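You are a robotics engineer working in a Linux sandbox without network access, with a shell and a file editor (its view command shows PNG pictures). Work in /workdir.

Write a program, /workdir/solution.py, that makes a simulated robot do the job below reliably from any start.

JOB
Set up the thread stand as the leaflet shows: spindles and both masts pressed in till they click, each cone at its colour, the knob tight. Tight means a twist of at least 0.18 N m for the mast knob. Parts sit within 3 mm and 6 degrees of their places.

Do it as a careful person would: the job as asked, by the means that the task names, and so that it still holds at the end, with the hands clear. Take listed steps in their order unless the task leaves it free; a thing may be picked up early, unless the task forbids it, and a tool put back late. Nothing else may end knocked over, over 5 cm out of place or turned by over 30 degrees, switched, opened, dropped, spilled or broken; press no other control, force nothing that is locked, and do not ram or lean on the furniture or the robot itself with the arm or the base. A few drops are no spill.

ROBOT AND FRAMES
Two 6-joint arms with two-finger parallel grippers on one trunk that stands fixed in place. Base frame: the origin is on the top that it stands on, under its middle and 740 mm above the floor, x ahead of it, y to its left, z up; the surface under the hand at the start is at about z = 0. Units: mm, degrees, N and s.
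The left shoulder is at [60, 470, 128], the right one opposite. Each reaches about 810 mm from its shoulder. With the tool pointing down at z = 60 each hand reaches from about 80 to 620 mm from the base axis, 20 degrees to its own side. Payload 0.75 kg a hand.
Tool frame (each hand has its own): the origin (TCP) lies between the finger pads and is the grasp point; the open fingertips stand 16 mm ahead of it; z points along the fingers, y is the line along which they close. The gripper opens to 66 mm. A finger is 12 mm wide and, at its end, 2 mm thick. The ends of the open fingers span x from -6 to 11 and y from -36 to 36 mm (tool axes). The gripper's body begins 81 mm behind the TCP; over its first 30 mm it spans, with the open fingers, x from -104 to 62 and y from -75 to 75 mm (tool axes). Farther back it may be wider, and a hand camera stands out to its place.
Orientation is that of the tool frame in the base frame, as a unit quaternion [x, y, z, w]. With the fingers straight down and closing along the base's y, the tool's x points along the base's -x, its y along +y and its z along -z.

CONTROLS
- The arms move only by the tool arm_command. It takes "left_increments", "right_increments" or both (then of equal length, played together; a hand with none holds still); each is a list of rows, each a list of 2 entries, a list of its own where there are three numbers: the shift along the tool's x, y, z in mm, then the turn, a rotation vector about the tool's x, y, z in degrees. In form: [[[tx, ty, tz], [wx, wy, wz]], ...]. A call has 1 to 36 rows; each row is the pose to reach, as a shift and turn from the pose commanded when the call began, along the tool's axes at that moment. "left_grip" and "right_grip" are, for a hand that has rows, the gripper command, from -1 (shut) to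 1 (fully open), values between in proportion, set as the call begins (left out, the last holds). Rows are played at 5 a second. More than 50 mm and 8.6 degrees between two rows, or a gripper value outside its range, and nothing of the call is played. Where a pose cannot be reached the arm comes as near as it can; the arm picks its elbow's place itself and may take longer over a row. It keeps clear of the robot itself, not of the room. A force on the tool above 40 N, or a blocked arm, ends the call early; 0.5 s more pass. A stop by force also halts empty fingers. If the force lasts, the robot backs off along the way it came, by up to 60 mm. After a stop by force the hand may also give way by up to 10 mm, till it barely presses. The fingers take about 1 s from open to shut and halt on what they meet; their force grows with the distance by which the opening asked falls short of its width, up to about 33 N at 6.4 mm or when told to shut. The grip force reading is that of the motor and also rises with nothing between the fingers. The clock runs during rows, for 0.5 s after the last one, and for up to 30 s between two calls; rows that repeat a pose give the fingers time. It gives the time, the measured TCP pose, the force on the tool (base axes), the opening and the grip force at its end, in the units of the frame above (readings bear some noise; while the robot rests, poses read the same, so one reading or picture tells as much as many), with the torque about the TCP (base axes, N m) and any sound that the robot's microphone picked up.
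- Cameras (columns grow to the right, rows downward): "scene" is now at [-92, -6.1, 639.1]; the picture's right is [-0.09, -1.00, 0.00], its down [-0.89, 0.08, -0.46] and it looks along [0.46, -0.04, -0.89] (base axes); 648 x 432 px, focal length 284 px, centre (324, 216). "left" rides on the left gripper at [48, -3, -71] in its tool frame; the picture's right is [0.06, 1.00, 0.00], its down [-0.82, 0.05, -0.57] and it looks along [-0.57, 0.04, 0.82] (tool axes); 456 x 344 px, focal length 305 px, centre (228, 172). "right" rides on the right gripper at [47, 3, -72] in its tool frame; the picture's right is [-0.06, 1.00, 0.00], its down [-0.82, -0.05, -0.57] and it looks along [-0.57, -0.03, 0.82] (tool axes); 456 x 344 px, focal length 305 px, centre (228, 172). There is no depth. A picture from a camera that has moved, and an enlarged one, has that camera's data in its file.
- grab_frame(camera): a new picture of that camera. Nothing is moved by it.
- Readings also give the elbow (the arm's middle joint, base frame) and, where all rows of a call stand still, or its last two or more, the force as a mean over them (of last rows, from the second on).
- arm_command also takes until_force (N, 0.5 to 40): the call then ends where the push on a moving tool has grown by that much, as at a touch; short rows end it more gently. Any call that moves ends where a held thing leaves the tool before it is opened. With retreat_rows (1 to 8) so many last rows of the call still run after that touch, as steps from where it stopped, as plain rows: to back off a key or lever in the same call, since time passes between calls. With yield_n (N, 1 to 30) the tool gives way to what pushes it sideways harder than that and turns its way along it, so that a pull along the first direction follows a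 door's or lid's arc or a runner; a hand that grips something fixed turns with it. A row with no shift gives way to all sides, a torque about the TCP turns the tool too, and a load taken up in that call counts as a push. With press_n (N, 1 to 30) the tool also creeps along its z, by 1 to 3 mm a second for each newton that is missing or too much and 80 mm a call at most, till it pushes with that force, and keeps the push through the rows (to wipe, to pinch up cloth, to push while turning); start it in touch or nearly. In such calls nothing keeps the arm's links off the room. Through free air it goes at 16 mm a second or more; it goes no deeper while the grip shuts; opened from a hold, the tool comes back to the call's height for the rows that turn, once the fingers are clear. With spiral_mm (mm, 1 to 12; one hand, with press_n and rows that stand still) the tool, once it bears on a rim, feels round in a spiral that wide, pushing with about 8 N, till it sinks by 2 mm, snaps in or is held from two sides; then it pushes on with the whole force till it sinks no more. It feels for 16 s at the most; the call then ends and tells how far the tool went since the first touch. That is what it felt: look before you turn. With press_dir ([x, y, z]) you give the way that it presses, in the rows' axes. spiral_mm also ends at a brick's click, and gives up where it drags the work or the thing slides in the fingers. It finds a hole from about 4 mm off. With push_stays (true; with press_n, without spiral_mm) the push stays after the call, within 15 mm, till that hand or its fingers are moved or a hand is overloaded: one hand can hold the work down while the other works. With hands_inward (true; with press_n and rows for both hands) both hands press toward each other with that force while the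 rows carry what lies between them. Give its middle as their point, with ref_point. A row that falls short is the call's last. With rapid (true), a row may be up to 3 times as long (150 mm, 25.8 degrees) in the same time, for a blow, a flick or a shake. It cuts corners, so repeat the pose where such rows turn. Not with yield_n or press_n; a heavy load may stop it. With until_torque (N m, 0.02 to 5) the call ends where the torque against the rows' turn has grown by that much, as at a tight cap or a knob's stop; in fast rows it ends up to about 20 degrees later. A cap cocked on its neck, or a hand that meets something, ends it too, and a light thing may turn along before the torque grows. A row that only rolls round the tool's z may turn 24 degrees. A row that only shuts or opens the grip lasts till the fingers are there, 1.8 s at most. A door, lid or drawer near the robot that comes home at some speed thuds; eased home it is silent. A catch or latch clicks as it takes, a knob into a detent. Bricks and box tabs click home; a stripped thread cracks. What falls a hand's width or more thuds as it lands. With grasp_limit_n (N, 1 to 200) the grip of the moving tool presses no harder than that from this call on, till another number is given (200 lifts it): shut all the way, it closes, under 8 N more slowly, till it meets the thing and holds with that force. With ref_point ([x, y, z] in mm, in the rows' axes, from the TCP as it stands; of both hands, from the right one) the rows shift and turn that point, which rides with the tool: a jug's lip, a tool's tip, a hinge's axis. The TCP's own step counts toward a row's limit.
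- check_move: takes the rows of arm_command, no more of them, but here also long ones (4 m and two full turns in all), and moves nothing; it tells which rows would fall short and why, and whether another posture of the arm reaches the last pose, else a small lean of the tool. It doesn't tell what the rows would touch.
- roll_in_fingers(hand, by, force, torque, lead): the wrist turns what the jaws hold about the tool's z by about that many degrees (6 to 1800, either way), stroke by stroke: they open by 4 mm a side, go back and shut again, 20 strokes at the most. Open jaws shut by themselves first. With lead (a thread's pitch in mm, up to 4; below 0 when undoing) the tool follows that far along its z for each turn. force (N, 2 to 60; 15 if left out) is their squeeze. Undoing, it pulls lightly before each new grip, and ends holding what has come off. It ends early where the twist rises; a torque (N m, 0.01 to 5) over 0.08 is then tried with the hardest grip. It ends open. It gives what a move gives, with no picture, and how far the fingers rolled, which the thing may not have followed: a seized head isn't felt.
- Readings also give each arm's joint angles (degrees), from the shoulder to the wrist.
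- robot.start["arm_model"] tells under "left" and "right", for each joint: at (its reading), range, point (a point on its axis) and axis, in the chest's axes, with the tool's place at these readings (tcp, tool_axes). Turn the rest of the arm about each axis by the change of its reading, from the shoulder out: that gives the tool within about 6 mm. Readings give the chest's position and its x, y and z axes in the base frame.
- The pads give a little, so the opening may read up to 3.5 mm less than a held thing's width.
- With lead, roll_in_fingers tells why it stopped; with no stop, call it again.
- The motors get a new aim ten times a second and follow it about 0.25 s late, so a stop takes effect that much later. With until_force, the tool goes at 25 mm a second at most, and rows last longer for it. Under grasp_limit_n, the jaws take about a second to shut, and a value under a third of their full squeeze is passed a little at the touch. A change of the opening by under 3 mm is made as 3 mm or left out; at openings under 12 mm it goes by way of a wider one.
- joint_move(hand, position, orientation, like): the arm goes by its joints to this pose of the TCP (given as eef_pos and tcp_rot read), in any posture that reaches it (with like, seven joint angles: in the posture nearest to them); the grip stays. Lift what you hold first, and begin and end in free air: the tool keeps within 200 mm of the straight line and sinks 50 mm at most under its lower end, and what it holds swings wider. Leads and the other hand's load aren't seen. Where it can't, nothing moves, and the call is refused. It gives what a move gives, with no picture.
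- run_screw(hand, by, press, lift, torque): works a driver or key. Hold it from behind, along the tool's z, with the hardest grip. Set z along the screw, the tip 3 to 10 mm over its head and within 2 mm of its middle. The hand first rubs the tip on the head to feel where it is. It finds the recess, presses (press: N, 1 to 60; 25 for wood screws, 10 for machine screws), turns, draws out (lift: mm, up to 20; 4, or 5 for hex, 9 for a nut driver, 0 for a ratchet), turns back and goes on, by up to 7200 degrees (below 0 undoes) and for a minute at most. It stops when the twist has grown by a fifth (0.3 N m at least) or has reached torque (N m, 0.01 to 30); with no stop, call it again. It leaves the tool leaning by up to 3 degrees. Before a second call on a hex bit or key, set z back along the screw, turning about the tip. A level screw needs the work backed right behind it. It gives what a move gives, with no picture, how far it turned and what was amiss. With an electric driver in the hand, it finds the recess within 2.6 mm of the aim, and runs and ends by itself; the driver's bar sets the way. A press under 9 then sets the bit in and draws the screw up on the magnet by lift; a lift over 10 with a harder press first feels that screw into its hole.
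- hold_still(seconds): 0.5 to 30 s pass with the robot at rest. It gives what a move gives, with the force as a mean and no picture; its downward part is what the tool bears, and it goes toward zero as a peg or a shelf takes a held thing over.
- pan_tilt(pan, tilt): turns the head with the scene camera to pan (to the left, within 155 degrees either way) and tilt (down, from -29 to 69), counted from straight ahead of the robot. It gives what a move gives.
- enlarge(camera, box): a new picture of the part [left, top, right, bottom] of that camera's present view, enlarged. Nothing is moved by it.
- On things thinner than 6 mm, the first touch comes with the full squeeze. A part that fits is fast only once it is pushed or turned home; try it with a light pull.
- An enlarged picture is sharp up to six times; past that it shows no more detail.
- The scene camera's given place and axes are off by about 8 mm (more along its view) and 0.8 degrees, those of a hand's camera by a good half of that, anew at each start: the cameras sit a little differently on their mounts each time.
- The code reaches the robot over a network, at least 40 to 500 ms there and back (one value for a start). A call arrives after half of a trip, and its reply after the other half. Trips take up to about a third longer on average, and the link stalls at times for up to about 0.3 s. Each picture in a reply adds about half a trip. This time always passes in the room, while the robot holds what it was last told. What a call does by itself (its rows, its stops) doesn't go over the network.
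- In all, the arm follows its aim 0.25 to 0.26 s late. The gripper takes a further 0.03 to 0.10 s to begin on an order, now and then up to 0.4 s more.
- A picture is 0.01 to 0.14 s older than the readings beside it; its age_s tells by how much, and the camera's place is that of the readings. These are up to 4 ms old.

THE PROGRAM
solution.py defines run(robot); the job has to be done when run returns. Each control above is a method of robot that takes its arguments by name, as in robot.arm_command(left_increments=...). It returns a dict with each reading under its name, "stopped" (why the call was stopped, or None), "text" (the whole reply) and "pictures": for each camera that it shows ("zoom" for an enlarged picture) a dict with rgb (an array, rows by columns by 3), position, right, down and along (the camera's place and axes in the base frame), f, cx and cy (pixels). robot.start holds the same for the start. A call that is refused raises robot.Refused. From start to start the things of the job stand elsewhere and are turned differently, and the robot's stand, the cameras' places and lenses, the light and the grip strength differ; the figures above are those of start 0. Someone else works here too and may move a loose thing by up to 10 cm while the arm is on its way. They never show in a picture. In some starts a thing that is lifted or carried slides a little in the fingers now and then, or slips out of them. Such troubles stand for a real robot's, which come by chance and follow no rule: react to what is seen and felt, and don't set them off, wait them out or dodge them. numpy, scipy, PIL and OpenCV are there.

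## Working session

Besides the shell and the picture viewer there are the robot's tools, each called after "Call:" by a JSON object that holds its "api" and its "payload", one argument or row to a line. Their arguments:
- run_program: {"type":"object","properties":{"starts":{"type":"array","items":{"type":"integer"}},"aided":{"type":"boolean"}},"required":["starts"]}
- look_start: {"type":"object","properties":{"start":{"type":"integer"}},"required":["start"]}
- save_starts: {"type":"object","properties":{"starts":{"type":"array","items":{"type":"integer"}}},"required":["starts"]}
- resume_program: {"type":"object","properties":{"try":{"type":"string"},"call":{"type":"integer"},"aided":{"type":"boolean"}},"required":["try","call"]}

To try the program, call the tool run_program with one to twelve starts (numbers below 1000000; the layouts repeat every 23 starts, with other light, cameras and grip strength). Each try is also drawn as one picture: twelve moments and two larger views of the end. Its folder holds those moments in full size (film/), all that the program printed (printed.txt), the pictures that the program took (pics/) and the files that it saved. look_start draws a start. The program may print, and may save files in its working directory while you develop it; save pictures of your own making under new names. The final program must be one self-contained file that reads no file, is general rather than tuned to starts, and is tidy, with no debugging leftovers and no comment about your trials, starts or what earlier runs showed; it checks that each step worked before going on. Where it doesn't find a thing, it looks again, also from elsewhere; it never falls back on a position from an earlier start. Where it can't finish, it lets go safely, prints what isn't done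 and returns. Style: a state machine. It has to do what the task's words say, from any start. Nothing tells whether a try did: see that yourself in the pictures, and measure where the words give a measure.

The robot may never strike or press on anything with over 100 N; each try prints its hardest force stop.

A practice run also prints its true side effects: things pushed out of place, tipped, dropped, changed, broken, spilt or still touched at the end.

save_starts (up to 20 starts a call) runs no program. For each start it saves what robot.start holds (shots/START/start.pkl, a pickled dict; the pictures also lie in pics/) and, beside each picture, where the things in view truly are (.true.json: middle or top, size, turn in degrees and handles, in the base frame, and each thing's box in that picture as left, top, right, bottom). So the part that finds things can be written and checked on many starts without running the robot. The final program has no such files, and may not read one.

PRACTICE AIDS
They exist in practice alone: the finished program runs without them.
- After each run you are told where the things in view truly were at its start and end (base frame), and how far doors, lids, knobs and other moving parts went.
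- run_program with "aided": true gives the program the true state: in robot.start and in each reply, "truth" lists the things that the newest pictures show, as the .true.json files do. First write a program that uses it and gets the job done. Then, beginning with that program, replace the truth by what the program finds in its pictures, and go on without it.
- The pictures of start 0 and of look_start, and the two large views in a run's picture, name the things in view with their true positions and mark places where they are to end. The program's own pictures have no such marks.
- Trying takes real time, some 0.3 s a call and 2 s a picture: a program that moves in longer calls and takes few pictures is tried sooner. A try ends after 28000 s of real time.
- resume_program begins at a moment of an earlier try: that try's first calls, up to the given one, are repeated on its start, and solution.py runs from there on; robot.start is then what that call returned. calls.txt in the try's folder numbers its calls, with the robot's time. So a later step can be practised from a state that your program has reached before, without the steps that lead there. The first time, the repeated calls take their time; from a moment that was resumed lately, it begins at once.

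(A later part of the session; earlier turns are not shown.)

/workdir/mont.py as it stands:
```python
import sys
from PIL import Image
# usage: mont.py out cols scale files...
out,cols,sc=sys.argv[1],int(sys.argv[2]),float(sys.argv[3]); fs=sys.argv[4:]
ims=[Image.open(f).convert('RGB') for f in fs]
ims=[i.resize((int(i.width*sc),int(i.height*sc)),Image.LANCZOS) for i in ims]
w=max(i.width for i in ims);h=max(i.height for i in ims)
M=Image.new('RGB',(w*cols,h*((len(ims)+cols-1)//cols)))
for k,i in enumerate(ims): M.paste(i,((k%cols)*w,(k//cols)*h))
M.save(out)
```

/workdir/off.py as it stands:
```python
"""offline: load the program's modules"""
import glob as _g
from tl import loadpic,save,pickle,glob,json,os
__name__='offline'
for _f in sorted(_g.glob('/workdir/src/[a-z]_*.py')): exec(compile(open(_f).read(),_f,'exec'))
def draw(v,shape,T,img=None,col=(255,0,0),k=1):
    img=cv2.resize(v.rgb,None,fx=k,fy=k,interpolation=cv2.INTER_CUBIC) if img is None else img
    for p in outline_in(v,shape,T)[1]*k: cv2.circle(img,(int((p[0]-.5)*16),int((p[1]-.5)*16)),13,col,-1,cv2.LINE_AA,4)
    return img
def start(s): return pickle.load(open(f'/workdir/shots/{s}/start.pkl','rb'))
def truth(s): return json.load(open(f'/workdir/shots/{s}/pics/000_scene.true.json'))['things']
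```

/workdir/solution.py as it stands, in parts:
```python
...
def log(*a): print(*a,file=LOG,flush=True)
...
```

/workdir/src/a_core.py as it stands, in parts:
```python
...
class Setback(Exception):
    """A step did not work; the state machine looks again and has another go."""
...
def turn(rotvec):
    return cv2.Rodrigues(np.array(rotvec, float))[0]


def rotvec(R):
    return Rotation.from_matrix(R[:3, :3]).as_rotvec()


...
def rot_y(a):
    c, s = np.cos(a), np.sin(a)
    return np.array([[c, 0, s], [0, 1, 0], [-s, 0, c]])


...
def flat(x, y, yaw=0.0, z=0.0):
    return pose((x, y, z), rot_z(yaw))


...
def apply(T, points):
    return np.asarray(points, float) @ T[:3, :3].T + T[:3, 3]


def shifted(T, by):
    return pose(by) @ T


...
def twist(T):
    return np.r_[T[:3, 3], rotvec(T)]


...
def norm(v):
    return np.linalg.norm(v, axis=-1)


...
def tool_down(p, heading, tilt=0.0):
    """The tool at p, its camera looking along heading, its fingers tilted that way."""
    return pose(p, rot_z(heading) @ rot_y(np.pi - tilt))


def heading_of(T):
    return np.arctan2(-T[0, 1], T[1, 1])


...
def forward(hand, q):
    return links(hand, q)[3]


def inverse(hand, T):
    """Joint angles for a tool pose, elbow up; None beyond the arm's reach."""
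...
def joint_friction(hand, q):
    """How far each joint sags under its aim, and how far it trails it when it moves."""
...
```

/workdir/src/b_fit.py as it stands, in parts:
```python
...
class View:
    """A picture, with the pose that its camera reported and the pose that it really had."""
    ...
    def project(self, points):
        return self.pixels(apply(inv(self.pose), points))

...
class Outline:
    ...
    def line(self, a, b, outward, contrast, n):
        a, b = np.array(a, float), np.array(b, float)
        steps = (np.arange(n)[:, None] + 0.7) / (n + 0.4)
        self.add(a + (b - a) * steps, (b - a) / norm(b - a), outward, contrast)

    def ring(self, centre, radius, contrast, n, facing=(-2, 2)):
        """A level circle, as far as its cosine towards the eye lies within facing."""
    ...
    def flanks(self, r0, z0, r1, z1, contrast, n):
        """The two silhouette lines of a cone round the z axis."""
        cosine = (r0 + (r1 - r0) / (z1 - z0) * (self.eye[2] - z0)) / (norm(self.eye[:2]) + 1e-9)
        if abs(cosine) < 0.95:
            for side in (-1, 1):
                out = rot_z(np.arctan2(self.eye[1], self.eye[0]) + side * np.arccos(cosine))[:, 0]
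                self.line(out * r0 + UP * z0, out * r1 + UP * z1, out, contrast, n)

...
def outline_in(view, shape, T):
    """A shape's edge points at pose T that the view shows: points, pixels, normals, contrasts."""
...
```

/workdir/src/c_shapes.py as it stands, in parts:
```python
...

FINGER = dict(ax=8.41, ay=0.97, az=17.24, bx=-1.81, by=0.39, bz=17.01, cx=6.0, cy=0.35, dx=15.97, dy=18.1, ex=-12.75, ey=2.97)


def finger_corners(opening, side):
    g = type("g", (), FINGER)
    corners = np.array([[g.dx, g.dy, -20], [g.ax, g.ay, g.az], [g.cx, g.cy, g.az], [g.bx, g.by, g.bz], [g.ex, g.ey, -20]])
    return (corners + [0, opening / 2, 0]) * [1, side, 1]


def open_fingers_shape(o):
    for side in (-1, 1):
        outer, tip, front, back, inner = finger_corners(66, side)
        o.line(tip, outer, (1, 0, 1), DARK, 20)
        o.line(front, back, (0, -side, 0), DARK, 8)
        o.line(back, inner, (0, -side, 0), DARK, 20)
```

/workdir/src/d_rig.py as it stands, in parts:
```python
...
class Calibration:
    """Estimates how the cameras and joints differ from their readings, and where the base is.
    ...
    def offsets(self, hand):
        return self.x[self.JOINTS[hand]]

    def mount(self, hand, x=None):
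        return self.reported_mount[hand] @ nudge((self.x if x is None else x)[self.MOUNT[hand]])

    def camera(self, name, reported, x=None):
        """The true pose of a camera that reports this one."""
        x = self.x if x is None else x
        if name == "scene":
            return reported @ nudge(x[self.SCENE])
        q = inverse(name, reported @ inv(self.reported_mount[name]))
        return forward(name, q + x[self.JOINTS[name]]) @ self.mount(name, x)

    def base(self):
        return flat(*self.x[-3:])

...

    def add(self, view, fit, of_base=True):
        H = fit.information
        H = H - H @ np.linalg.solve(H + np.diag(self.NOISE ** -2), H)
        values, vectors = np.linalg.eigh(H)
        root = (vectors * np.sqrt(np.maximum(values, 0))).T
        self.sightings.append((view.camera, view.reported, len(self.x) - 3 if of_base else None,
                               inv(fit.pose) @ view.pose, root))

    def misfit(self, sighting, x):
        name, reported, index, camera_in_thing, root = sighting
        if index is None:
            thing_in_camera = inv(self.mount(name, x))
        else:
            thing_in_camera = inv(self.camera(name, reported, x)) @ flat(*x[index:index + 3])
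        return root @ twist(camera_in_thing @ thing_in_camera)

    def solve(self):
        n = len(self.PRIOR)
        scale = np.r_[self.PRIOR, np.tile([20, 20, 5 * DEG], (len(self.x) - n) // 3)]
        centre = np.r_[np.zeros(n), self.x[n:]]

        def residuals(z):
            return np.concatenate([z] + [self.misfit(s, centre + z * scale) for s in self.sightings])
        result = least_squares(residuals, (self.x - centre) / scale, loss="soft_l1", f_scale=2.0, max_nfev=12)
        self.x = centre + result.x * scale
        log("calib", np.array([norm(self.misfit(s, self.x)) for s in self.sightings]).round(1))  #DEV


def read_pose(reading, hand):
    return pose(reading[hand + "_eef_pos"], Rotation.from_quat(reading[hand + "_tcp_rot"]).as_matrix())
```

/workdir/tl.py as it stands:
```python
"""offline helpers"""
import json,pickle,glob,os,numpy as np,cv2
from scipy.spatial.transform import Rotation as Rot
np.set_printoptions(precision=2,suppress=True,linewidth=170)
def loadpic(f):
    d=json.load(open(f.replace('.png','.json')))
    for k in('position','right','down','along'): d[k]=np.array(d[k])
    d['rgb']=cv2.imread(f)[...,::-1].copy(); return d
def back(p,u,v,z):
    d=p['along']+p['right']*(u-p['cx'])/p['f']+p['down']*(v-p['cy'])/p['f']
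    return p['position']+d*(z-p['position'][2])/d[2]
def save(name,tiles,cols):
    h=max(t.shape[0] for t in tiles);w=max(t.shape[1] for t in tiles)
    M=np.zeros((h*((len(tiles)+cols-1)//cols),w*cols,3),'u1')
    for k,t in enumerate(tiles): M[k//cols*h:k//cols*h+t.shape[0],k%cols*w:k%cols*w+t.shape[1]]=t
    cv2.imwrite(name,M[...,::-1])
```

```bash
cd /workdir; mkdir -p exp; python3 - <<'E'
import re
s=open('src/c_shapes.py').read()
i=s.index('FINGER = dict')
s=s[:i]+'''def finger_corners(opening, side):
    """A finger's corners as the hand's camera sees them, from its outer side round its tip."""
    corners = np.array([[15.97, 15.29, -20], [9.56, 1.22, 11.76], [6.7, -1.46, 11.76],
                        [0.68, -1.5, 11.33], [-9.71, 1.12, -20]])
    return (corners + [0, opening / 2, 0]) * [1, side, 1]


def open_fingers_shape(o):
    for side in (-1, 1):
        outer, tip, front, back, inner = finger_corners(66, side)
        o.line(tip, outer, (1, 0, 1), DARK, 20)
        o.line(front, back, (0, -side, 0), DARK, 8)
        o.line(back, inner, (0, -side, 0), DARK, 20)
'''
open('src/c_shapes.py','w').write(s)
s=open('src/d_rig.py').read()
i=s.index('    def add(self')
s=s[:i]+'''    def add(self, view, fit, of_base=True):
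        H = fit.information
        H = H - H @ np.linalg.solve(H + np.diag(self.NOISE ** -2), H)
        values, vectors = np.linalg.eigh(H)
        root = (vectors * np.sqrt(np.maximum(values, 0))).T
        name, reported, index = view.camera, view.reported, len(self.x) - 3
        camera_in_thing = inv(fit.pose) @ view.pose

        def misfit(x):
            if of_base:
                thing_in_camera = inv(self.camera(name, reported, x)) @ flat(*x[index:index + 3])
            else:
                thing_in_camera = inv(self.mount(name, x))
            return root @ twist(camera_in_thing @ thing_in_camera)
        own = np.r_[self.SCENE] if name == "scene" else np.r_[self.JOINTS[name], self.MOUNT[name]]
        columns = np.r_[own, index:index + 3]
        slopes = [(misfit(self.x + 1e-5 * np.eye(len(self.x))[c]) - misfit(self.x)) / 1e-5 for c in columns]
        self.sightings.append((misfit, columns, np.transpose(slopes)))

    def solve(self, rounds=4):
        n = len(self.PRIOR)
        prior = np.r_[self.PRIOR, np.tile([100, 100, 1], (len(self.x) - n) // 3)] ** -2.0
        for _ in range(rounds):
            H, g = np.diag(prior), np.r_[prior[:n] * self.x[:n], np.zeros(len(self.x) - n)]
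            for misfit, columns, J in self.sightings:
                r = misfit(self.x)
                weight = 1 / np.sqrt(1 + r @ r / 16)
                H[np.ix_(columns, columns)] += weight * J.T @ J
                g[columns] += weight * J.T @ r
            self.x = self.x - np.linalg.solve(H, g)
        log("calib", np.array([norm(s[0](self.x)) for s in self.sightings]).round(1))  #DEV


def read_pose(reading, hand):
    return pose(reading[hand + "_eef_pos"], Rotation.from_quat(reading[hand + "_tcp_rot"]).as_matrix())
'''
open('src/d_rig.py','w').write(s)
E
cat > src/e_arm.py <<'E'


# ---------------------------------------------------------------- the robot

class Rig:
    """The robot with its latest readings and its calibration."""

    def __init__(self, robot):
        self.robot, self.reading = robot, robot.start
        self.calibration = Calibration(robot.start)
        self.arms = {hand: Arm(self, hand) for hand in HANDS}

    def call(self, control, **arguments):
        try:
            reply = getattr(self.robot, control)(**arguments)
        except self.robot.Refused as refusal:
            raise Setback(f"{control} was refused: {refusal}")
        if "left_eef_pos" in reply:
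            self.reading = reply
        self.calls = getattr(self, "calls", 0) + 1  #DEV
        more = [l for l in reply["text"].split("\n") if not l.startswith(("left_", "right_", "chest", "head", "time", "left joints", "right joints"))]  #DEV
        if more and control not in ("grab_frame", "enlarge"): log("      #%d" % self.calls, control, more)  #DEV
        return reply

    def look(self, camera, box=None):
        """A new picture, enlarged to the box if one is given, with its camera's true pose."""
        if box is None:
            picture = self.call("grab_frame", camera=camera)["pictures"][camera]
        else:
            picture = self.call("enlarge", camera=camera, box=[int(b) for b in box])["pictures"]["zoom"]
        view = View(picture, camera)
        view.pose = self.calibration.camera(camera, view.reported)
        view.number = self.calls  #DEV
        return view


class Arm:
    """Moves a hand to true poses, allowing for its joints' offsets, sag and friction."""

    def __init__(self, rig, hand):
        self.rig, self.hand = rig, hand
        self.aim = self.read_joints() + joint_friction(hand, self.read_joints())[0]

    def read(self, what):
        return self.rig.reading[f"{self.hand}_{what}"]

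    def read_joints(self):
        return inverse(self.hand, read_pose(self.rig.reading, self.hand))

    def pose(self):
        return forward(self.hand, self.read_joints() + self.rig.calibration.offsets(self.hand))

    def opening(self):
        return self.read("gripper_width")

    def trailing(self):
        """For each joint, how far (-1 to 1) the aim has gone into the friction's dead band."""
        q = self.read_joints()
        sag, band = joint_friction(self.hand, q)
        return np.clip((self.aim - q - sag) / band, -1, 1)

    def aims(self, poses):
        """The joint aims that make the hand pass through these poses."""
        q, trailing, aims = self.read_joints(), self.trailing(), []
        for T in poses:
            wanted = inverse(self.hand, T)
            if wanted is None:
                raise Setback("a pose is out of reach")
            wanted = wanted - self.rig.calibration.offsets(self.hand)
            trailing = np.clip(trailing + (wanted - q) / (0.03 * DEG), -1, 1)
            q = wanted
            sag, band = joint_friction(self.hand, q)
            aims.append(q + sag + band * trailing)
        return aims, trailing

    def command(self, aims, opening=None, **options):
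        """Plays joint aims in one call and brings the estimate of the aim up to date."""
        to_start = inv(forward(self.hand, self.aim))
        rows = [twist(to_start @ forward(self.hand, aim)) for aim in aims]
        options[self.hand + "_increments"] = [[r[:3].tolist(), (r[3:] / DEG).tolist()] for r in rows]
        if opening is not None:
            options[self.hand + "_grip"] = float(np.clip(opening / 33 - 1, -1, 1))
        reply = self.rig.call("arm_command", **options)
        self.aim = aims[-1]
        return reply

    def resync(self, trailing):
        q = self.read_joints()
        sag, band = joint_friction(self.hand, q)
        self.aim = q + sag + band * trailing

    def follow(self, poses, **options):
        """Passes through poses in free air."""
        while poses:
            before = self.read_joints()
            aims, trailing = self.aims(poses[:30])
            poses = poses[30:]
            reply = self.command(self.in_steps(aims) + aims[-1:], **options)
            if reply["stopped"]:
                self.resync(0)
                raise Setback(f"the {self.hand} arm was stopped: {reply['stopped']}")
            went_along = (self.read_joints() - before) * trailing > 0.3 * DEG
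            self.resync(np.where(went_along, trailing, self.trailing()))

    def in_steps(self, aims):
        """These aims, with more between them where a step would be too long for one row."""
        steps = [self.aim]
        for aim in aims:
            step = twist(inv(forward(self.hand, steps[-1])) @ forward(self.hand, aim))
            n = int(max(norm(step[:3]) / 47, norm(step[3:]) / (8.1 * DEG))) + 1
            steps += list(np.linspace(steps[-1], aim, n + 1)[1:])
        return steps[1:]

    def glide(self, T, step=15.0, **options):
        self.follow(straight(self.pose(), T, step), **options)

    def settle(self, T, within=0.6, height=1.5, tries=5):
        """Corrects the hand's pose until it is at T."""
        for _ in range(tries):
            off = self.pose()
            log("      settle", off[:3, 3] - T[:3, 3], rotvec(off @ inv(T)) / DEG)  #DEV
            if gap(off, T) < within and abs(off[2, 3] - T[2, 3]) < height and norm(rotvec(inv(T) @ off)) < 0.6 * DEG:
                return
            self.follow([T, T])

    def set_opening(self, opening, rows=6, **options):
        self.command([self.aim] * rows, opening, **options)
        return self.opening()


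def straight(A, B, step):
    """Poses on the straight way from A to B, slowing down at both ends."""
    turned = rotvec(inv(A) @ B)
    n = int(1.5 * max(norm(B[:3, 3] - A[:3, 3]) / step, norm(turned) / (step * 0.2 * DEG))) + 1
    shares = (1 - np.cos(np.pi * np.arange(1, n + 1) / n)) / 2
    return [pose(A[:3, 3] + s * (B[:3, 3] - A[:3, 3]), A[:3, :3] @ turn(s * turned)) for s in shares]
E
cat > build.py <<'E'
"""build.py [exp/main.py ...] [--final] : concatenates src modules (+ experiment) into solution.py"""
import sys,glob
final='--final' in sys.argv
files=sorted(glob.glob('/workdir/src/[a-z]_*.py'))+[a for a in sys.argv[1:] if not a.startswith('--')]
text=''.join(open(f).read() for f in files)
if final: text=''.join(l for l in text.splitlines(True) if '#DEV' not in l)
compile(text,'solution.py','exec')
open('/workdir/solution.py','w').write(text); print(len(text.splitlines()),'lines')
E
cat > exp/lib0.py <<'E'

# ---- experiment helpers, start 0
import pickle
X0=np.array([0.0, 0.0, 0.0, 0.0, 0.0, 0.0, -0.01992, 0.00175, 0.00325, 0.06295, 0.02699, -0.01935, -1.29013, 1.57094, 0.48743, -0.00176, -0.00339, -0.00586, 0.012, 0.00101, -0.00499, -0.02028, 0.01748, -0.03788, 1.54501, -3.70421, -3.99889, 0.00422, 0.0042, 0.00373, 293.36252, -3.44515, -1.56822])
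def rig0(robot):
    rig=Rig(robot); rig.calibration.x=X0.copy()
    rig.calibration.reported_mount=pickle.load(open('/workdir/cal2.pkl','rb'))[0][1]
    return rig
def TD(x,y,z,h,t=0): return tool_down((x,y,z),h*DEG,t*DEG)
def st(a,tag=''):
    T=a.pose(); log('#%d'%a.rig.calls,tag,a.hand,'t',a.rig.reading['time'],T[:3,3],'head %.1f'%(heading_of(T)/DEG),'z',T[:3,2]/DEG,'w',a.opening(),a.read('gripper_force'),'F',a.read('wrist_force'),'M',a.read('moment'))
def over(a,T,h=220):
    P=a.pose()
    if P[2,3]<h-5: a.glide(pose([P[0,3],P[1,3],h],P[:3,:3]),25)
    a.glide(pose([T[0,3],T[1,3],h],T[:3,:3]),35); a.glide(T,20); a.settle(T)
def press(a,n,rows=10,**k):
    d=a.pose()[:3,:3].T@-UP
    r=a.command([a.aim]*rows,press_n=n,press_dir=d.tolist(),**k); a.resync(0); st(a,'press'); return r
E
cat > exp/e1.py <<'E'
def run(robot):
    rig=rig0(robot); L,R=rig.arms['left'],rig.arms['right']
    B=rig.calibration.base()
    L.glide(TD(330,440,300,-10),35); st(L)
    R.set_opening(30); st(R)
    over(R,TD(370,-265,130,80)); st(R)
    R.glide(TD(370,-265,88,80),10); R.settle(TD(370,-265,88,80)); st(R)
    R.set_opening(0); st(R,'gripped')
    rig.look('right')
    R.glide(TD(370,-265,160,80),10); st(R,'lifted')
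    rig.look('right'); rig.look('right',[152,40,304,155])
    # show it to the left camera
    over(R,TD(330,-20,220,60),230); st(R)
    P=tool_down((0,0,0),-60*DEG,45*DEG); M=P@rig.calibration.mount('left')
    T=shifted(P,R.pose()[:3,3]+[0,0,-45]-(M[:3,3]+M[:3,2]*230))
    log(T[:3,3],inverse('left',T)/DEG)
    L.glide(T,35); st(L)
    rig.look('left'); rig.look('left',[114,86,342,258])
    L.glide(TD(330,440,300,-10),35)
    h=apply(B,(60,0,0))
    T=TD(h[0],h[1],125,60); over(R,T,200); st(R)
    rig.look('right'); rig.look('right',[152,40,304,155])
E
python3 build.py exp/lib0.py exp/e1.py
```

```text
652 lines
```

Call:
{"api": "run_program", "payload": {
  "starts": [0]
}}

```text
start 0: the program ran to its end; ended at 46 s after 27 calls; force stops 0; side effects: spindle is still touched; picture: runs/009_start0/film.png
truly, at the start (base frame, mm): thread stand base middle [294.0, -5.0, 20.0], turned -90.0 degrees; cone holder middle [444.0, -402.0, 16.0], turned 111.0 degrees; overlock cone middle [271.0, 283.0, 48.0], turned -175.0 degrees; cone holder middle [156.0, -182.0, 16.0], turned -148.0 degrees; overlock cone middle [40.0, 164.0, 48.0], turned -158.0 degrees; cone holder middle [509.0, -138.0, 16.0], turned 128.0 degrees; overlock cone middle [347.0, 401.0, 48.0], turned -19.0 degrees; cone holder middle [261.0, -520.0, 16.0], turned 113.0 degrees; overlock cone middle [163.0, 339.0, 48.0], turned -9.0 degrees; thread guide bar middle [175.0, 41.0, 7.0], turned 85.0 degrees; spindle middle [370.0, -265.0, 59.0], turned -100.0 degrees; spindle middle [363.0, -302.0, 59.0], turned -100.0 degrees; spindle middle [356.0, -340.0, 59.0], turned -100.0 degrees; spindle middle [349.0, -377.0, 59.0], turned -100.0 degrees; lower mast middle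 [342.0, -416.0, 83.0], turned -100.0 degrees; mast extension middle [240.0, -306.0, 58.0], turned -77.0 degrees
truly, at the end (base frame, mm): thread stand base middle [294.0, -5.0, 20.0], turned -90.0 degrees; cone holder middle [444.0, -402.0, 16.0], turned 111.0 degrees; overlock cone middle [271.0, 283.0, 48.0], turned -175.0 degrees; cone holder middle [156.0, -182.0, 16.0], turned -148.0 degrees; overlock cone middle [40.0, 164.0, 48.0], turned -158.0 degrees; cone holder middle [509.0, -138.0, 16.0], turned 128.0 degrees; overlock cone middle [347.0, 401.0, 48.0], turned -19.0 degrees; cone holder middle [261.0, -520.0, 16.0], turned 113.0 degrees; overlock cone middle [163.0, 339.0, 48.0], turned -9.0 degrees; thread guide bar middle [175.0, 41.0, 7.0], turned 85.0 degrees; spindle middle [299.0, -63.0, 98.0], turned -121.0 degrees; spindle middle [364.0, -302.0, 59.0], turned -101.0 degrees; spindle middle [357.0, -340.0, 59.0], turned -101.0 degrees; spindle middle [350.0, -377.0, 59.0], turned -101.0 degrees; lower mast middle [342.0, -416.0, 83.0], turned -101.0 degrees; mast extension middle [240.0, -306.0, 58.0], turned -77.0 degrees
```

```bash
cd /workdir; cat runs/009_start0/log.txt; ls runs/009_start0/pics/*.png; python3 mont.py view/m1.png 4 0.8 $(ls runs/009_start0/pics/*.png | tail -n +4)
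```

```text
#1  left t 4.2 [329.15 438.03 299.42] head -9.8 z [ -0.47   0.39 -57.29] w 66.0 0.1 F [-2.6, -0.4, -3.4] M [-0.01, -0.03, 0.02]
#2  right t 6.8 [ 343.  -238.   264.1] head 2.8 z [ -0.19  -1.73 -57.27] w 30.0 0.0 F [0.5, -0.3, -0.5] M [0.04, 0.01, 0.0]
      settle [ 0.01  0.21 -1.81] [-0.02  0.23 -0.01]
      settle [-1.46  0.49 -1.28] [-0.35  0.26 -0.01]
      settle [-0.48  0.4   0.49] [ 0.1  -0.1   0.56]
      settle [-0.18  0.1  -0.4 ] [-0.11  0.15 -0.42]
#7  right t 16.7 [ 369.82 -264.9   129.6 ] head 79.6 z [ -0.15  -0.11 -57.3 ] w 30.0 0.0 F [-2.8, -1.6, -1.4] M [0.0, -0.08, 0.02]
      settle [0.61 0.16 0.91] [ 0.15 -0.07  0.13]
      settle [-0.28 -0.15 -1.17] [-0.06  0.19  0.14]
#9  right t 20.1 [ 369.72 -265.15   86.83] head 80.1 z [ -0.19  -0.06 -57.3 ] w 30.0 0.1 F [-1.9, -0.5, 1.0] M [0.01, -0.01, 0.01]
#10 gripped right t 22.2 [ 369.44 -264.95   86.44] head 80.3 z [ -0.04  -0.24 -57.3 ] w 10.8 33.1 F [-0.7, -1.3, 5.6] M [-0.02, 0.08, -0.02]
#12 lifted right t 25.5 [ 368.99 -264.85  158.73] head 79.6 z [ -0.21  -0.05 -57.3 ] w 10.8 33.5 F [1.1, 1.7, -2.2] M [0.03, -0.02, -0.02]
      settle [-0.26  0.18  0.1 ] [ 0.24 -0.11 -0.06]
#17  right t 31.4 [329.74 -19.82 220.1 ] head 59.9 z [  0.11   0.24 -57.3 ] w 10.8 32.9 F [4.1, 7.0, 1.3] M [-0.07, 0.06, 0.0]
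[255.04 101.4  195.11] [-63.2  -12.69 121.64   5.13  26.19  -6.86]
#18  left t 35.5 [253.46 102.96 192.89] head -60.2 z [ 19.93 -34.97 -40.78] w 66.0 0.1 F [-0.3, 0.3, 2.4] M [0.03, -0.01, 0.01]
      settle [-0.09 -0.76  0.24] [ 0.02 -0.03  0.06]
      settle [-0.89 -0.56 -0.86] [-0.04  0.07  0.22]
      settle [0.31 0.44 0.26] [-0.24 -0.05 -0.11]
#25  right t 45.5 [293.83 -63.   125.26] head 59.9 z [  0.05  -0.24 -57.3 ] w 10.8 32.9 F [-1.5, -3.2, -1.5] M [0.12, 0.0, 0.0]
runs/009_start0/pics/000_left.png
runs/009_start0/pics/000_right.png
runs/009_start0/pics/000_scene.png
runs/009_start0/pics/014_right.png
runs/009_start0/pics/017_right.png
runs/009_start0/pics/018_zoom.png
runs/009_start0/pics/024_left.png
runs/009_start0/pics/025_zoom.png
runs/009_start0/pics/033_right.png
runs/009_start0/pics/034_zoom.png
```

View /workdir/view/m1.png

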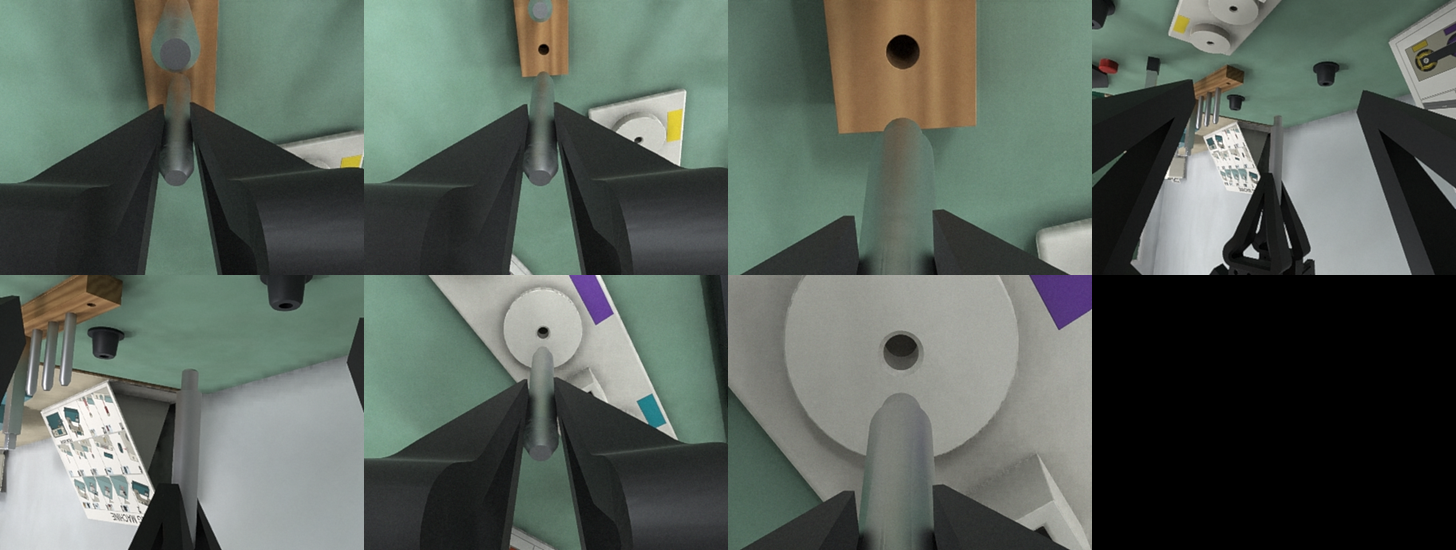

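```bash
cd /workdir; cat > ov.py <<'E'
from off import *
CAL=pickle.load(open('/workdir/cal2.pkl','rb'))
def cal(s=0):
    c=Calibration.__new__(Calibration); c.x,c.reported_mount=CAL[s]; c.sightings=[]; return c
def vw(f,cam,c=None):
    v=View(loadpic(f),cam); c=c or cal(); v.pose=c.camera(cam,v.reported); v.tool=v.pose@inv(c.mount(cam)) if cam!='scene' else None; return v
def crop(v,centre,half,k,shapes=()):
    u=v.project(np.array(centre,float)); x0,y0=int(u[0]-half),int(u[1]-half)
    M=np.array([[k,0,-k*x0+(k-1)/2],[0,k,-k*y0+(k-1)/2]],float)
    img=cv2.warpAffine(v.rgb,M,(int(2*half*k),int(2*half*k)),flags=cv2.INTER_CUBIC)
    for sh,T,col in shapes:
        for p in (outline_in(v,sh,T)[1]-[x0,y0])*k: cv2.circle(img,(int((p[0]-.5)*16),int((p[1]-.5)*16)),14,col,-1,cv2.LINE_AA,4)
    return img
E
cat > t1.py <<'E'
from ov import *
P='runs/009_start0/pics/'
def sp(o,r=4.5):
    o.flanks(r,8,r,80,ANY,12); o.ring((0,0,87),2.8,ANY,12); o.ring((0,0,0),3,ANY,12)
T=pose((329.74,-19.82,220.1-71.4))
v=vw(P+'025_zoom.png','left'); t=[crop(v,apply(T,(0,0,40)),130,2,[(sp,T,(255,0,0))])]
v=vw(P+'034_zoom.png','right'); T=v.tool@pose((0,0,71.4),rot_y(np.pi)); print(T[:3,3]); t.append(crop(v,apply(T,(0,0,0)),130,2,[(sp,T,(255,0,0)),(base_shape,cal().base(),(0,0,255))]))
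v=vw(P+'033_right.png','right'); t.append(crop(v,apply(T,(0,0,50)),87,3,[(sp,T,(255,0,0)),(base_shape,cal().base(),(0,0,255))]))
save('view/m1.png',t,3)
E
python3 t1.py
```

```text
[293.51 -63.19  53.71]
```

View /workdir/view/m1.png

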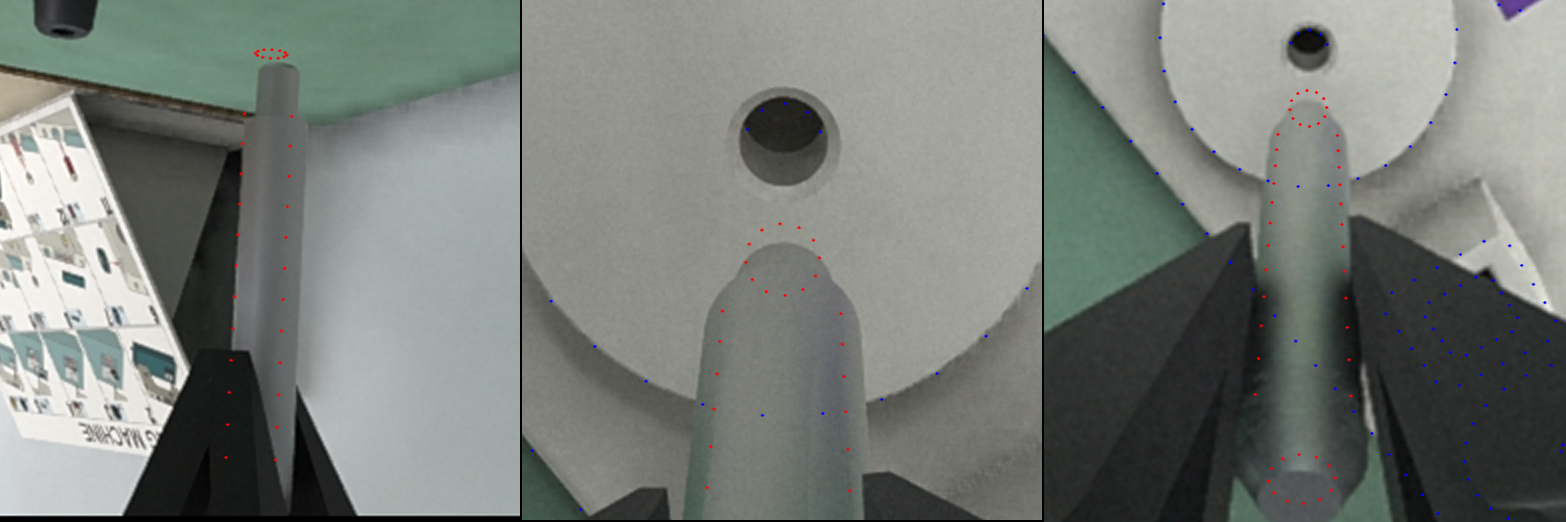

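```bash
cd /workdir; cat > exp/e2.py <<'E'
def run(robot):
    rig=rig0(robot); L,R=rig.arms['left'],rig.arms['right']
    B=rig.calibration.base()
    L.glide(TD(330,440,300,-10),35)
    for k,(p,seat,err) in enumerate((((370,-265),60,(0,0)),((363,-302),145,(2.5,0)),((356,-340),-60,(0,0)),((349,-377),-145,(0,0)))):
        R.set_opening(30)
        over(R,TD(p[0]-1,p[1]-1.5,125,80),200)
        R.glide(TD(p[0]-1,p[1]-1.5,88,80),10); R.settle(TD(p[0]-1,p[1]-1.5,88,80))
        R.set_opening(0); st(R,'gripped')
        R.glide(TD(p[0],p[1],200,80),15)
        h=apply(B,(seat,0,0))+[err[0],err[1],0]; tilt=0
        if seat==-145: break
        T=TD(h[0],h[1],23.2+72+4,60); over(R,T,200); st(R,'above')
        rig.look('right',[152,40,304,155])
        if k==0:
            r=press(R,8,8); r=press(R,20,8); r=press(R,30,8)
        else: r=press(R,30,8,spiral_mm=4)
        rig.look('right')
        R.set_opening(30); st(R,'open')
        R.glide(shifted(R.pose(),(0,0,60)),10); st(R,'up')
        if k==2: break
    # holder
    R.set_opening(66)
    over(R,TD(153,-183,70,70),200); rig.look('right')
    R.glide(TD(153,-183,24,70),10); R.settle(TD(153,-183,24,70))
    R.set_opening(0); st(R,'holder'); rig.look('right')
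    h=apply(B,(60,0,0))
    T=TD(h[0],h[1],135,60); over(R,T,200); rig.look('right')
    aims,_=R.aims(straight(R.pose(),TD(h[0],h[1],55,60),8)); R.command(aims,until_force=12); R.resync(0); st(R,'down'); rig.look('right')
    press(R,5,8)
    R.set_opening(55); R.glide(shifted(R.pose(),(0,0,120)),15); rig.look('right')
    over(R,TD(300,-450,260,10),260)
    # cone
    over(L,TD(268,284,130,-50),200); rig.look('left')
    L.glide(TD(268,284,90,-50),10); L.settle(TD(268,284,90,-50)); L.set_opening(0); st(L,'cone'); rig.look('left')
    L.glide(TD(268,284,220,-50),15); rig.look('left')
    L.glide(TD(290,200,220,-50),15); rig.look('left')
    rig.look('scene',[180,130,324,226])
E
python3 build.py exp/lib0.py exp/e2.py
```

```text
668 lines
```

Call:
{"api": "run_program", "payload": {
  "starts": [0]
}}

```text
start 0: the program crashed; ended at 112 s after 58 calls; force stops 0; side effects: spindle is still touched; picture: runs/010_start0/film.png
truly, at the start (base frame, mm): thread stand base middle [294.0, -5.0, 20.0], turned -90.0 degrees; cone holder middle [444.0, -402.0, 16.0], turned 111.0 degrees; overlock cone middle [271.0, 283.0, 48.0], turned -175.0 degrees; cone holder middle [156.0, -182.0, 16.0], turned -148.0 degrees; overlock cone middle [40.0, 164.0, 48.0], turned -158.0 degrees; cone holder middle [509.0, -138.0, 16.0], turned 128.0 degrees; overlock cone middle [347.0, 401.0, 48.0], turned -19.0 degrees; cone holder middle [261.0, -520.0, 16.0], turned 113.0 degrees; overlock cone middle [163.0, 339.0, 48.0], turned -9.0 degrees; thread guide bar middle [175.0, 41.0, 7.0], turned 85.0 degrees; spindle middle [370.0, -265.0, 59.0], turned -100.0 degrees; spindle middle [363.0, -302.0, 59.0], turned -100.0 degrees; spindle middle [356.0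, -340.0, 59.0], turned -100.0 degrees; spindle middle [349.0, -377.0, 59.0], turned -100.0 degrees; lower mast middle [342.0, -416.0, 83.0], turned -100.0 degrees; mast extension middle [240.0, -306.0, 58.0], turned -77.0 degrees
truly, at the end (base frame, mm): thread stand base middle [295.0, -5.0, 20.0], turned -90.0 degrees; cone holder middle [444.0, -402.0, 16.0], turned 111.0 degrees; overlock cone middle [271.0, 283.0, 48.0], turned -175.0 degrees; cone holder middle [156.0, -182.0, 16.0], turned -148.0 degrees; overlock cone middle [40.0, 164.0, 48.0], turned -158.0 degrees; cone holder middle [509.0, -138.0, 16.0], turned 128.0 degrees; overlock cone middle [347.0, 401.0, 48.0], turned -19.0 degrees; cone holder middle [261.0, -520.0, 16.0], turned 113.0 degrees; overlock cone middle [163.0, 339.0, 48.0], turned -9.0 degrees; thread guide bar middle [175.0, 41.0, 7.0], turned 85.0 degrees; spindle middle [298.0, -65.0, 57.0], turned -122.0 degrees; spindle middle [427.0, -187.0, 6.0], turned 129.0 degrees; spindle middle [358.0, -338.0, 170.0], turned -101.0 degrees; spindle middle [350.0, -377.0, 59.0], turned -101.0 degrees; lower mast middle [342.0, -416.0, 83.0], turned -101.0 degrees; mast extension middle [240.0, -306.0, 58.0], turned -77.0 degrees
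Traceback (most recent call last):
  File "solution.py", line 643, in run
    T=TD(h[0],h[1],23.2+72+4,60); over(R,T,200); st(R,'above')
                                  ~~~~^^^^^^^^^
  File "solution.py", line 627, in over
    a.glide(pose([T[0,3],T[1,3],h],T[:3,:3]),35); a.glide(T,20); a.settle(T)
    ~~~~~~~^^^^^^^^^^^^^^^^^^^^^^^^^^^^^^^^^^^^^
  File "solution.py", line 591, in glide
    self.follow(straight(self.pose(), T, step), **options)
    ~~~~~~~~~~~^^^^^^^^^^^^^^^^^^^^^^^^^^^^^^^^^^^^^^^^^^^
  File "solution.py", line 572, in follow
    aims, trailing = self.aims(poses[:30])
                     ~~~~~~~~~^^^^^^^^^^^^
  File "solution.py", line 544, in aims
    raise Setback("a pose is out of reach")
<run_path>.Setback: a pose is out of reach
```

```bash
cd /workdir; D=$(ls -d runs/*|tail -1); grep -v settle $D/log.txt; python3 mont.py view/m1.png 5 0.68 $(ls $D/pics/*.png | tail -n +4)
```

```text
#7 gripped right t 18.2 [ 368.91 -266.54   88.  ] head 80.5 z [  0.08   0.32 -57.29] w 10.8 33.0 F [-2.2, 0.0, 7.5] M [-0.04, 0.06, 0.0]
#15 above right t 32.7 [293.21 -63.69  98.42] head 59.9 z [  0.07  -0.07 -57.3 ] w 10.8 32.9 F [0.3, 1.2, -0.8] M [0.09, -0.03, -0.01]
#17 press right t 35.0 [293.47 -63.71  85.77] head 59.8 z [  0.53   0.73 -57.29] w 10.5 32.5 F [-0.1, -0.3, 1.7] M [-0.13, 0.08, -0.03]
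#18 press right t 37.1 [294.43 -62.68  85.02] head 59.9 z [  0.9    1.47 -57.27] w 10.5 32.5 F [-1.7, -5.8, 19.3] M [-0.12, 0.12, -0.01]
#19 press right t 39.3 [296.13 -59.67  75.03] head 59.8 z [  1.84   3.06 -57.18] w 10.8 33.1 F [-3.6, -6.3, 23.8] M [-0.17, 0.15, 0.02]
#21 open right t 41.4 [293.99 -63.35  50.32] head 59.9 z [  0.55   0.65 -57.29] w 29.7 0.2 F [-0.3, 0.6, 1.6] M [-0.09, 0.04, 0.01]
#22 up right t 44.3 [290.87 -67.08  74.83] head 60.2 z [ -1.51  -2.66 -57.21] w 29.7 0.0 F [0.0, 0.8, -2.2] M [0.12, -0.05, 0.0]
#33 gripped right t 63.4 [ 362.09 -304.31   86.47] head 80.0 z [ -0.26  -0.45 -57.29] w 10.5 32.9 F [-1.4, -1.0, 8.6] M [0.01, 0.12, -0.01]
#41 above right t 77.2 [ 296.63 -147.87   99.22] head 60.1 z [  0.18   0.32 -57.29] w 10.5 32.8 F [0.8, -0.2, -0.7] M [-0.03, 0.04, 0.03]
      #43 arm_command ['the right tool went since the first touch: [2.4, 1.2, -5.3]', 'stopped in row 8 (right hand): the held thing left the tool; the commanded pose is now the measured one']
#43 press right t 85.9 [ 300.64 -143.54   88.56] head 60.2 z [  1.05   1.09 -57.28] w 0.0 26.2 F [0.3, -0.4, -1.0] M [0.07, -0.03, 0.01]
#45 open right t 88.2 [ 299.95 -143.15   89.06] head 60.2 z [  1.05   1.09 -57.28] w 30.0 0.0 F [-0.7, -2.0, -0.8] M [0.06, -0.07, 0.05]
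#46 up right t 91.0 [ 299.25 -142.36  148.46] head 60.0 z [  1.18   0.95 -57.28] w 30.0 0.0 F [0.1, 0.5, -1.9] M [0.09, -0.08, 0.01]
#57 gripped right t 108.9 [ 354.26 -341.25   87.16] head 79.8 z [ -0.35  -0.1  -57.29] w 10.5 33.3 F [-1.8, -1.1, 0.1] M [0.04, -0.09, 0.0]
```

View /workdir/view/m1.png

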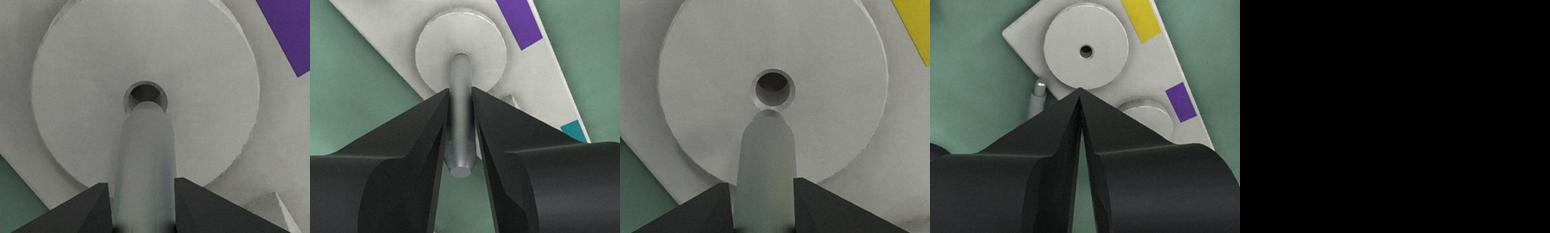

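```bash
cd /workdir; cat > t1.py <<'E'
from off import *
def jac(hand,q):
    T=forward(hand,q);J=[]
    for i in range(6):
        T2=forward(hand,q+1e-6*np.eye(6)[i]);J.append(np.r_[(T2[:3,3]-T[:3,3])/1000,rotvec(T2@inv(T))]/1e-6)
    return np.array(J).T
for s in (0,5):
  d=pickle.load(open(f'runs/008_start{s}/fr.pkl','rb'))
  for h in HANDS:
    for k in range(3):
        E=[];Tq=[]
        for kk,ss,e in d:
            if kk!=k: continue
            qc,qr,F,M=e[h];E.append(qc-qr);Tq.append(-jac(h,qr).T@np.r_[F,M])
        E=np.array(E);Tq=np.array(Tq)
        f=[np.polyfit(E[:,j],Tq[:,j],1) for j in range(6)]
        print(s,h,k,'K',np.array([a[0] for a in f]).round(1),'zero deg',np.array([-a[1]/a[0] for a in f])/DEG,'corr',np.array([np.corrcoef(E[:,j],Tq[:,j])[0,1] for j in range(6)]))
E
python3 t1.py; cat runs/010_start0/calls.txt | sed -n 18,30p | cut -c1-200
```

```text
0 left 0 K [ 8.4 31.1 50.9 11.8 15.3  1.7] zero deg [ 0.1  -0.87 -0.25  0.04 -0.41  0.02] corr [0.11 0.92 0.82 0.22 0.33 0.34]
0 left 1 K [ 8.  31.1 52.9 22.  24.4 -1.3] zero deg [ 0.05 -1.25 -0.46  0.08 -0.04 -0.11] corr [ 0.08  0.9   0.76  0.6   0.33 -0.25]
0 left 2 K [-3.5 24.3 53.5  6.7 14.7 -0.9] zero deg [ 0.18 -0.59 -0.25 -0.13 -0.28  0.58] corr [-0.08  0.87  0.75  0.27  0.29 -0.21]
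0 right 0 K [11.8 30.1 49.3 18.5  7.1  2.4] zero deg [-0.11 -0.91 -0.3  -0.05 -0.67 -0.02] corr [0.24 0.89 0.78 0.48 0.16 0.46]
0 right 1 K [ 29.4  18.   33.8  12.2 -11.9   2.3] zero deg [ 0.16 -1.28 -0.26  0.06  0.23 -0.02] corr [ 0.35  0.7   0.34  0.45 -0.26  0.45]
0 right 2 K [-13.1  18.7  49.9  18.3  10.2   2.6] zero deg [-0.05 -0.35 -0.35 -0.04 -0.54 -0.14] corr [-0.22  0.9   0.63  0.43  0.27  0.39]
5 left 0 K [25.2 30.3 55.  13.1  4.8 -0.9] zero deg [ 0.17 -0.88 -0.41  0.08 -0.96  0.03] corr [ 0.42  0.92  0.59  0.44  0.17 -0.17]
5 left 1 K [ 7.  27.4 60.6 21.9 12.4  0.9] zero deg [-0.43 -1.28 -0.22 -0.05 -0.39 -0.58] corr [0.08 0.84 0.51 0.49 0.3  0.16]
5 left 2 K [-14.4  27.4  61.   13.3  23.3  -0.3] zero deg [ 0.08 -0.54 -0.24  0.03 -0.33 -0.99] corr [-0.24  0.87  0.76  0.44  0.64 -0.05]
5 right 0 K [-4.8 24.3 56.6 22.2  9.2  0.2] zero deg [-0.15 -0.64 -0.53  0.   -0.57 -0.48] corr [-0.06  0.74  0.78  0.5   0.23  0.03]
5 right 1 K [ 26.8  25.8  21.4   8.6 -21.1   2.1] zero deg [ 0.09 -1.31 -0.49  0.11  0.19 -0.15] corr [ 0.29  0.9   0.34  0.24 -0.35  0.44]
5 right 2 K [-2.6 25.  57.3 26.2  3.   1.2] zero deg [ 0.84 -0.42 -0.3  -0.1  -1.17  0.17] corr [-0.05  0.91  0.79  0.62  0.1   0.19]
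18 37.1 s arm_command
19 39.3 s arm_command
20 39.4 s grab_frame
21 41.4 s arm_command
22 44.3 s arm_command
23 46.0 s arm_command
24 48.4 s arm_command
25 51.4 s arm_command
26 53.4 s arm_command
27 54.5 s arm_command
28 55.7 s arm_command
29 56.9 s arm_command
30 58.1 s arm_command
```

```bash
cd /workdir; cat >> exp/lib0.py <<'E'
STIFF=np.array([43,265,227,10.4,37,10.4])
def jac(hand,q):
    T=forward(hand,q);J=[]
    for i in range(6):
        T2=forward(hand,q+1e-6*np.eye(6)[i]);J.append(np.r_[(T2[:3,3]-T[:3,3])/1000,rotvec(T2@inv(T))]/1e-6)
    return np.array(J).T
def push(a,F,q=None,rows=6,**k):
    q=a.read_joints() if q is None else q
    tau=jac(a.hand,q+a.rig.calibration.offsets(a.hand)).T@np.r_[0,0,-F,0,0,0]
    sag,band=joint_friction(a.hand,q)
    aim=q+sag+band*np.clip(tau/1.5,-1,1)+tau/STIFF
    r=a.command(list(np.linspace(a.aim,aim,4)[1:])+[aim]*(rows-3),**k)
    if r['stopped']: a.resync(0)
    st(a,'push %g'%F); log('      tau',tau,'dq',(a.aim-a.read_joints()-sag)/DEG,'read tau',-jac(a.hand,a.read_joints()).T@np.r_[a.read('wrist_force'),a.read('moment')])
    return r
def unpush(a):
    q=a.read_joints(); sag,band=joint_friction(a.hand,q)
    a.command(list(np.linspace(a.aim,q+sag,4)[1:]))
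E
cat > exp/e3.py <<'E'
def run(robot):
    rig=rig0(robot); L,R=rig.arms['left'],rig.arms['right']
    B=rig.calibration.base()
    L.glide(TD(330,440,300,-10),35)
    for k,(p,seat) in enumerate((((370,-265),60),((363,-302),145))):
        R.set_opening(30)
        G=TD(p[0]-1,p[1]-2.5,88,80)
        over(R,shifted(G,(0,0,35)),200); R.glide(G,10); R.settle(G)
        R.set_opening(0); st(R,'gripped')
        R.glide(shifted(G,(0,0,112)),15)
        h=apply(B,(seat,0,0))
        T=TD(h[0],h[1],23.2+73+4,60); over(R,T,200); st(R,'above')
        rig.look('right',[152,40,304,155])
        R.glide(shifted(T,(0,0,-16)),3); st(R,'in')
        for F in ((5,10,15,20) if k==0 else (5,)): push(R,F)
        unpush(R); st(R)
        R.set_opening(30); st(R,'open')
        T=TD(h[0],h[1],125,60); R.glide(T,10); R.set_opening(0); R.settle(T)
        rig.look('right',[152,40,304,155])
        R.glide(shifted(T,(0,0,-13)),3); st(R,'touch')
        for F in (5,10,15,20,25,30,35,40,45):
            r=push(R,F)
            if r['stopped']: break
        log(r['text'])
        rig.look('right',[152,40,304,155])
        unpush(R); st(R)
        R.glide(shifted(T,(0,0,30)),10); st(R,'up')
E
python3 build.py exp/lib0.py exp/e3.py
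```

```text
675 lines
```

Call:
{"api": "run_program", "payload": {
  "starts": [0]
}}

```text
start 0: the program ran to its end; ended at 125 s after 74 calls; force stops 2, the hardest at 40 N; side effects: none; picture: runs/011_start0/film.png
truly, at the start (base frame, mm): thread stand base middle [294.0, -5.0, 20.0], turned -90.0 degrees; cone holder middle [444.0, -402.0, 16.0], turned 111.0 degrees; overlock cone middle [271.0, 283.0, 48.0], turned -175.0 degrees; cone holder middle [156.0, -182.0, 16.0], turned -148.0 degrees; overlock cone middle [40.0, 164.0, 48.0], turned -158.0 degrees; cone holder middle [509.0, -138.0, 16.0], turned 128.0 degrees; overlock cone middle [347.0, 401.0, 48.0], turned -19.0 degrees; cone holder middle [261.0, -520.0, 16.0], turned 113.0 degrees; overlock cone middle [163.0, 339.0, 48.0], turned -9.0 degrees; thread guide bar middle [175.0, 41.0, 7.0], turned 85.0 degrees; spindle middle [370.0, -265.0, 59.0], turned -100.0 degrees; spindle middle [363.0, -302.0, 59.0], turned -100.0 degrees; spindle middle [356.0, -340.0, 59.0], turned -100.0 degrees; spindle middle [349.0, -377.0, 59.0], turned -100.0 degrees; lower mast middle [342.0, -416.0, 83.0], turned -100.0 degrees; mast extension middle [240.0, -306.0, 58.0], turned -77.0 degrees
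truly, at the end (base frame, mm): thread stand base middle [294.0, -5.0, 20.0], turned -90.0 degrees; cone holder middle [444.0, -402.0, 16.0], turned 111.0 degrees; overlock cone middle [271.0, 283.0, 48.0], turned -175.0 degrees; cone holder middle [156.0, -182.0, 16.0], turned -148.0 degrees; overlock cone middle [40.0, 164.0, 48.0], turned -158.0 degrees; cone holder middle [509.0, -138.0, 16.0], turned 128.0 degrees; overlock cone middle [347.0, 401.0, 48.0], turned -19.0 degrees; cone holder middle [261.0, -520.0, 16.0], turned 113.0 degrees; overlock cone middle [163.0, 339.0, 48.0], turned -9.0 degrees; thread guide bar middle [175.0, 41.0, 7.0], turned 85.0 degrees; spindle middle [298.0, -65.0, 56.0], turned -121.0 degrees; spindle middle [298.0, -150.0, 56.0], turned -118.0 degrees; spindle middle [357.0, -340.0, 59.0], turned -101.0 degrees; spindle middle [350.0, -377.0, 59.0], turned -101.0 degrees; lower mast middle [342.0, -416.0, 83.0], turned -101.0 degrees; mast extension middle [240.0, -306.0, 58.0], turned -77.0 degrees
```

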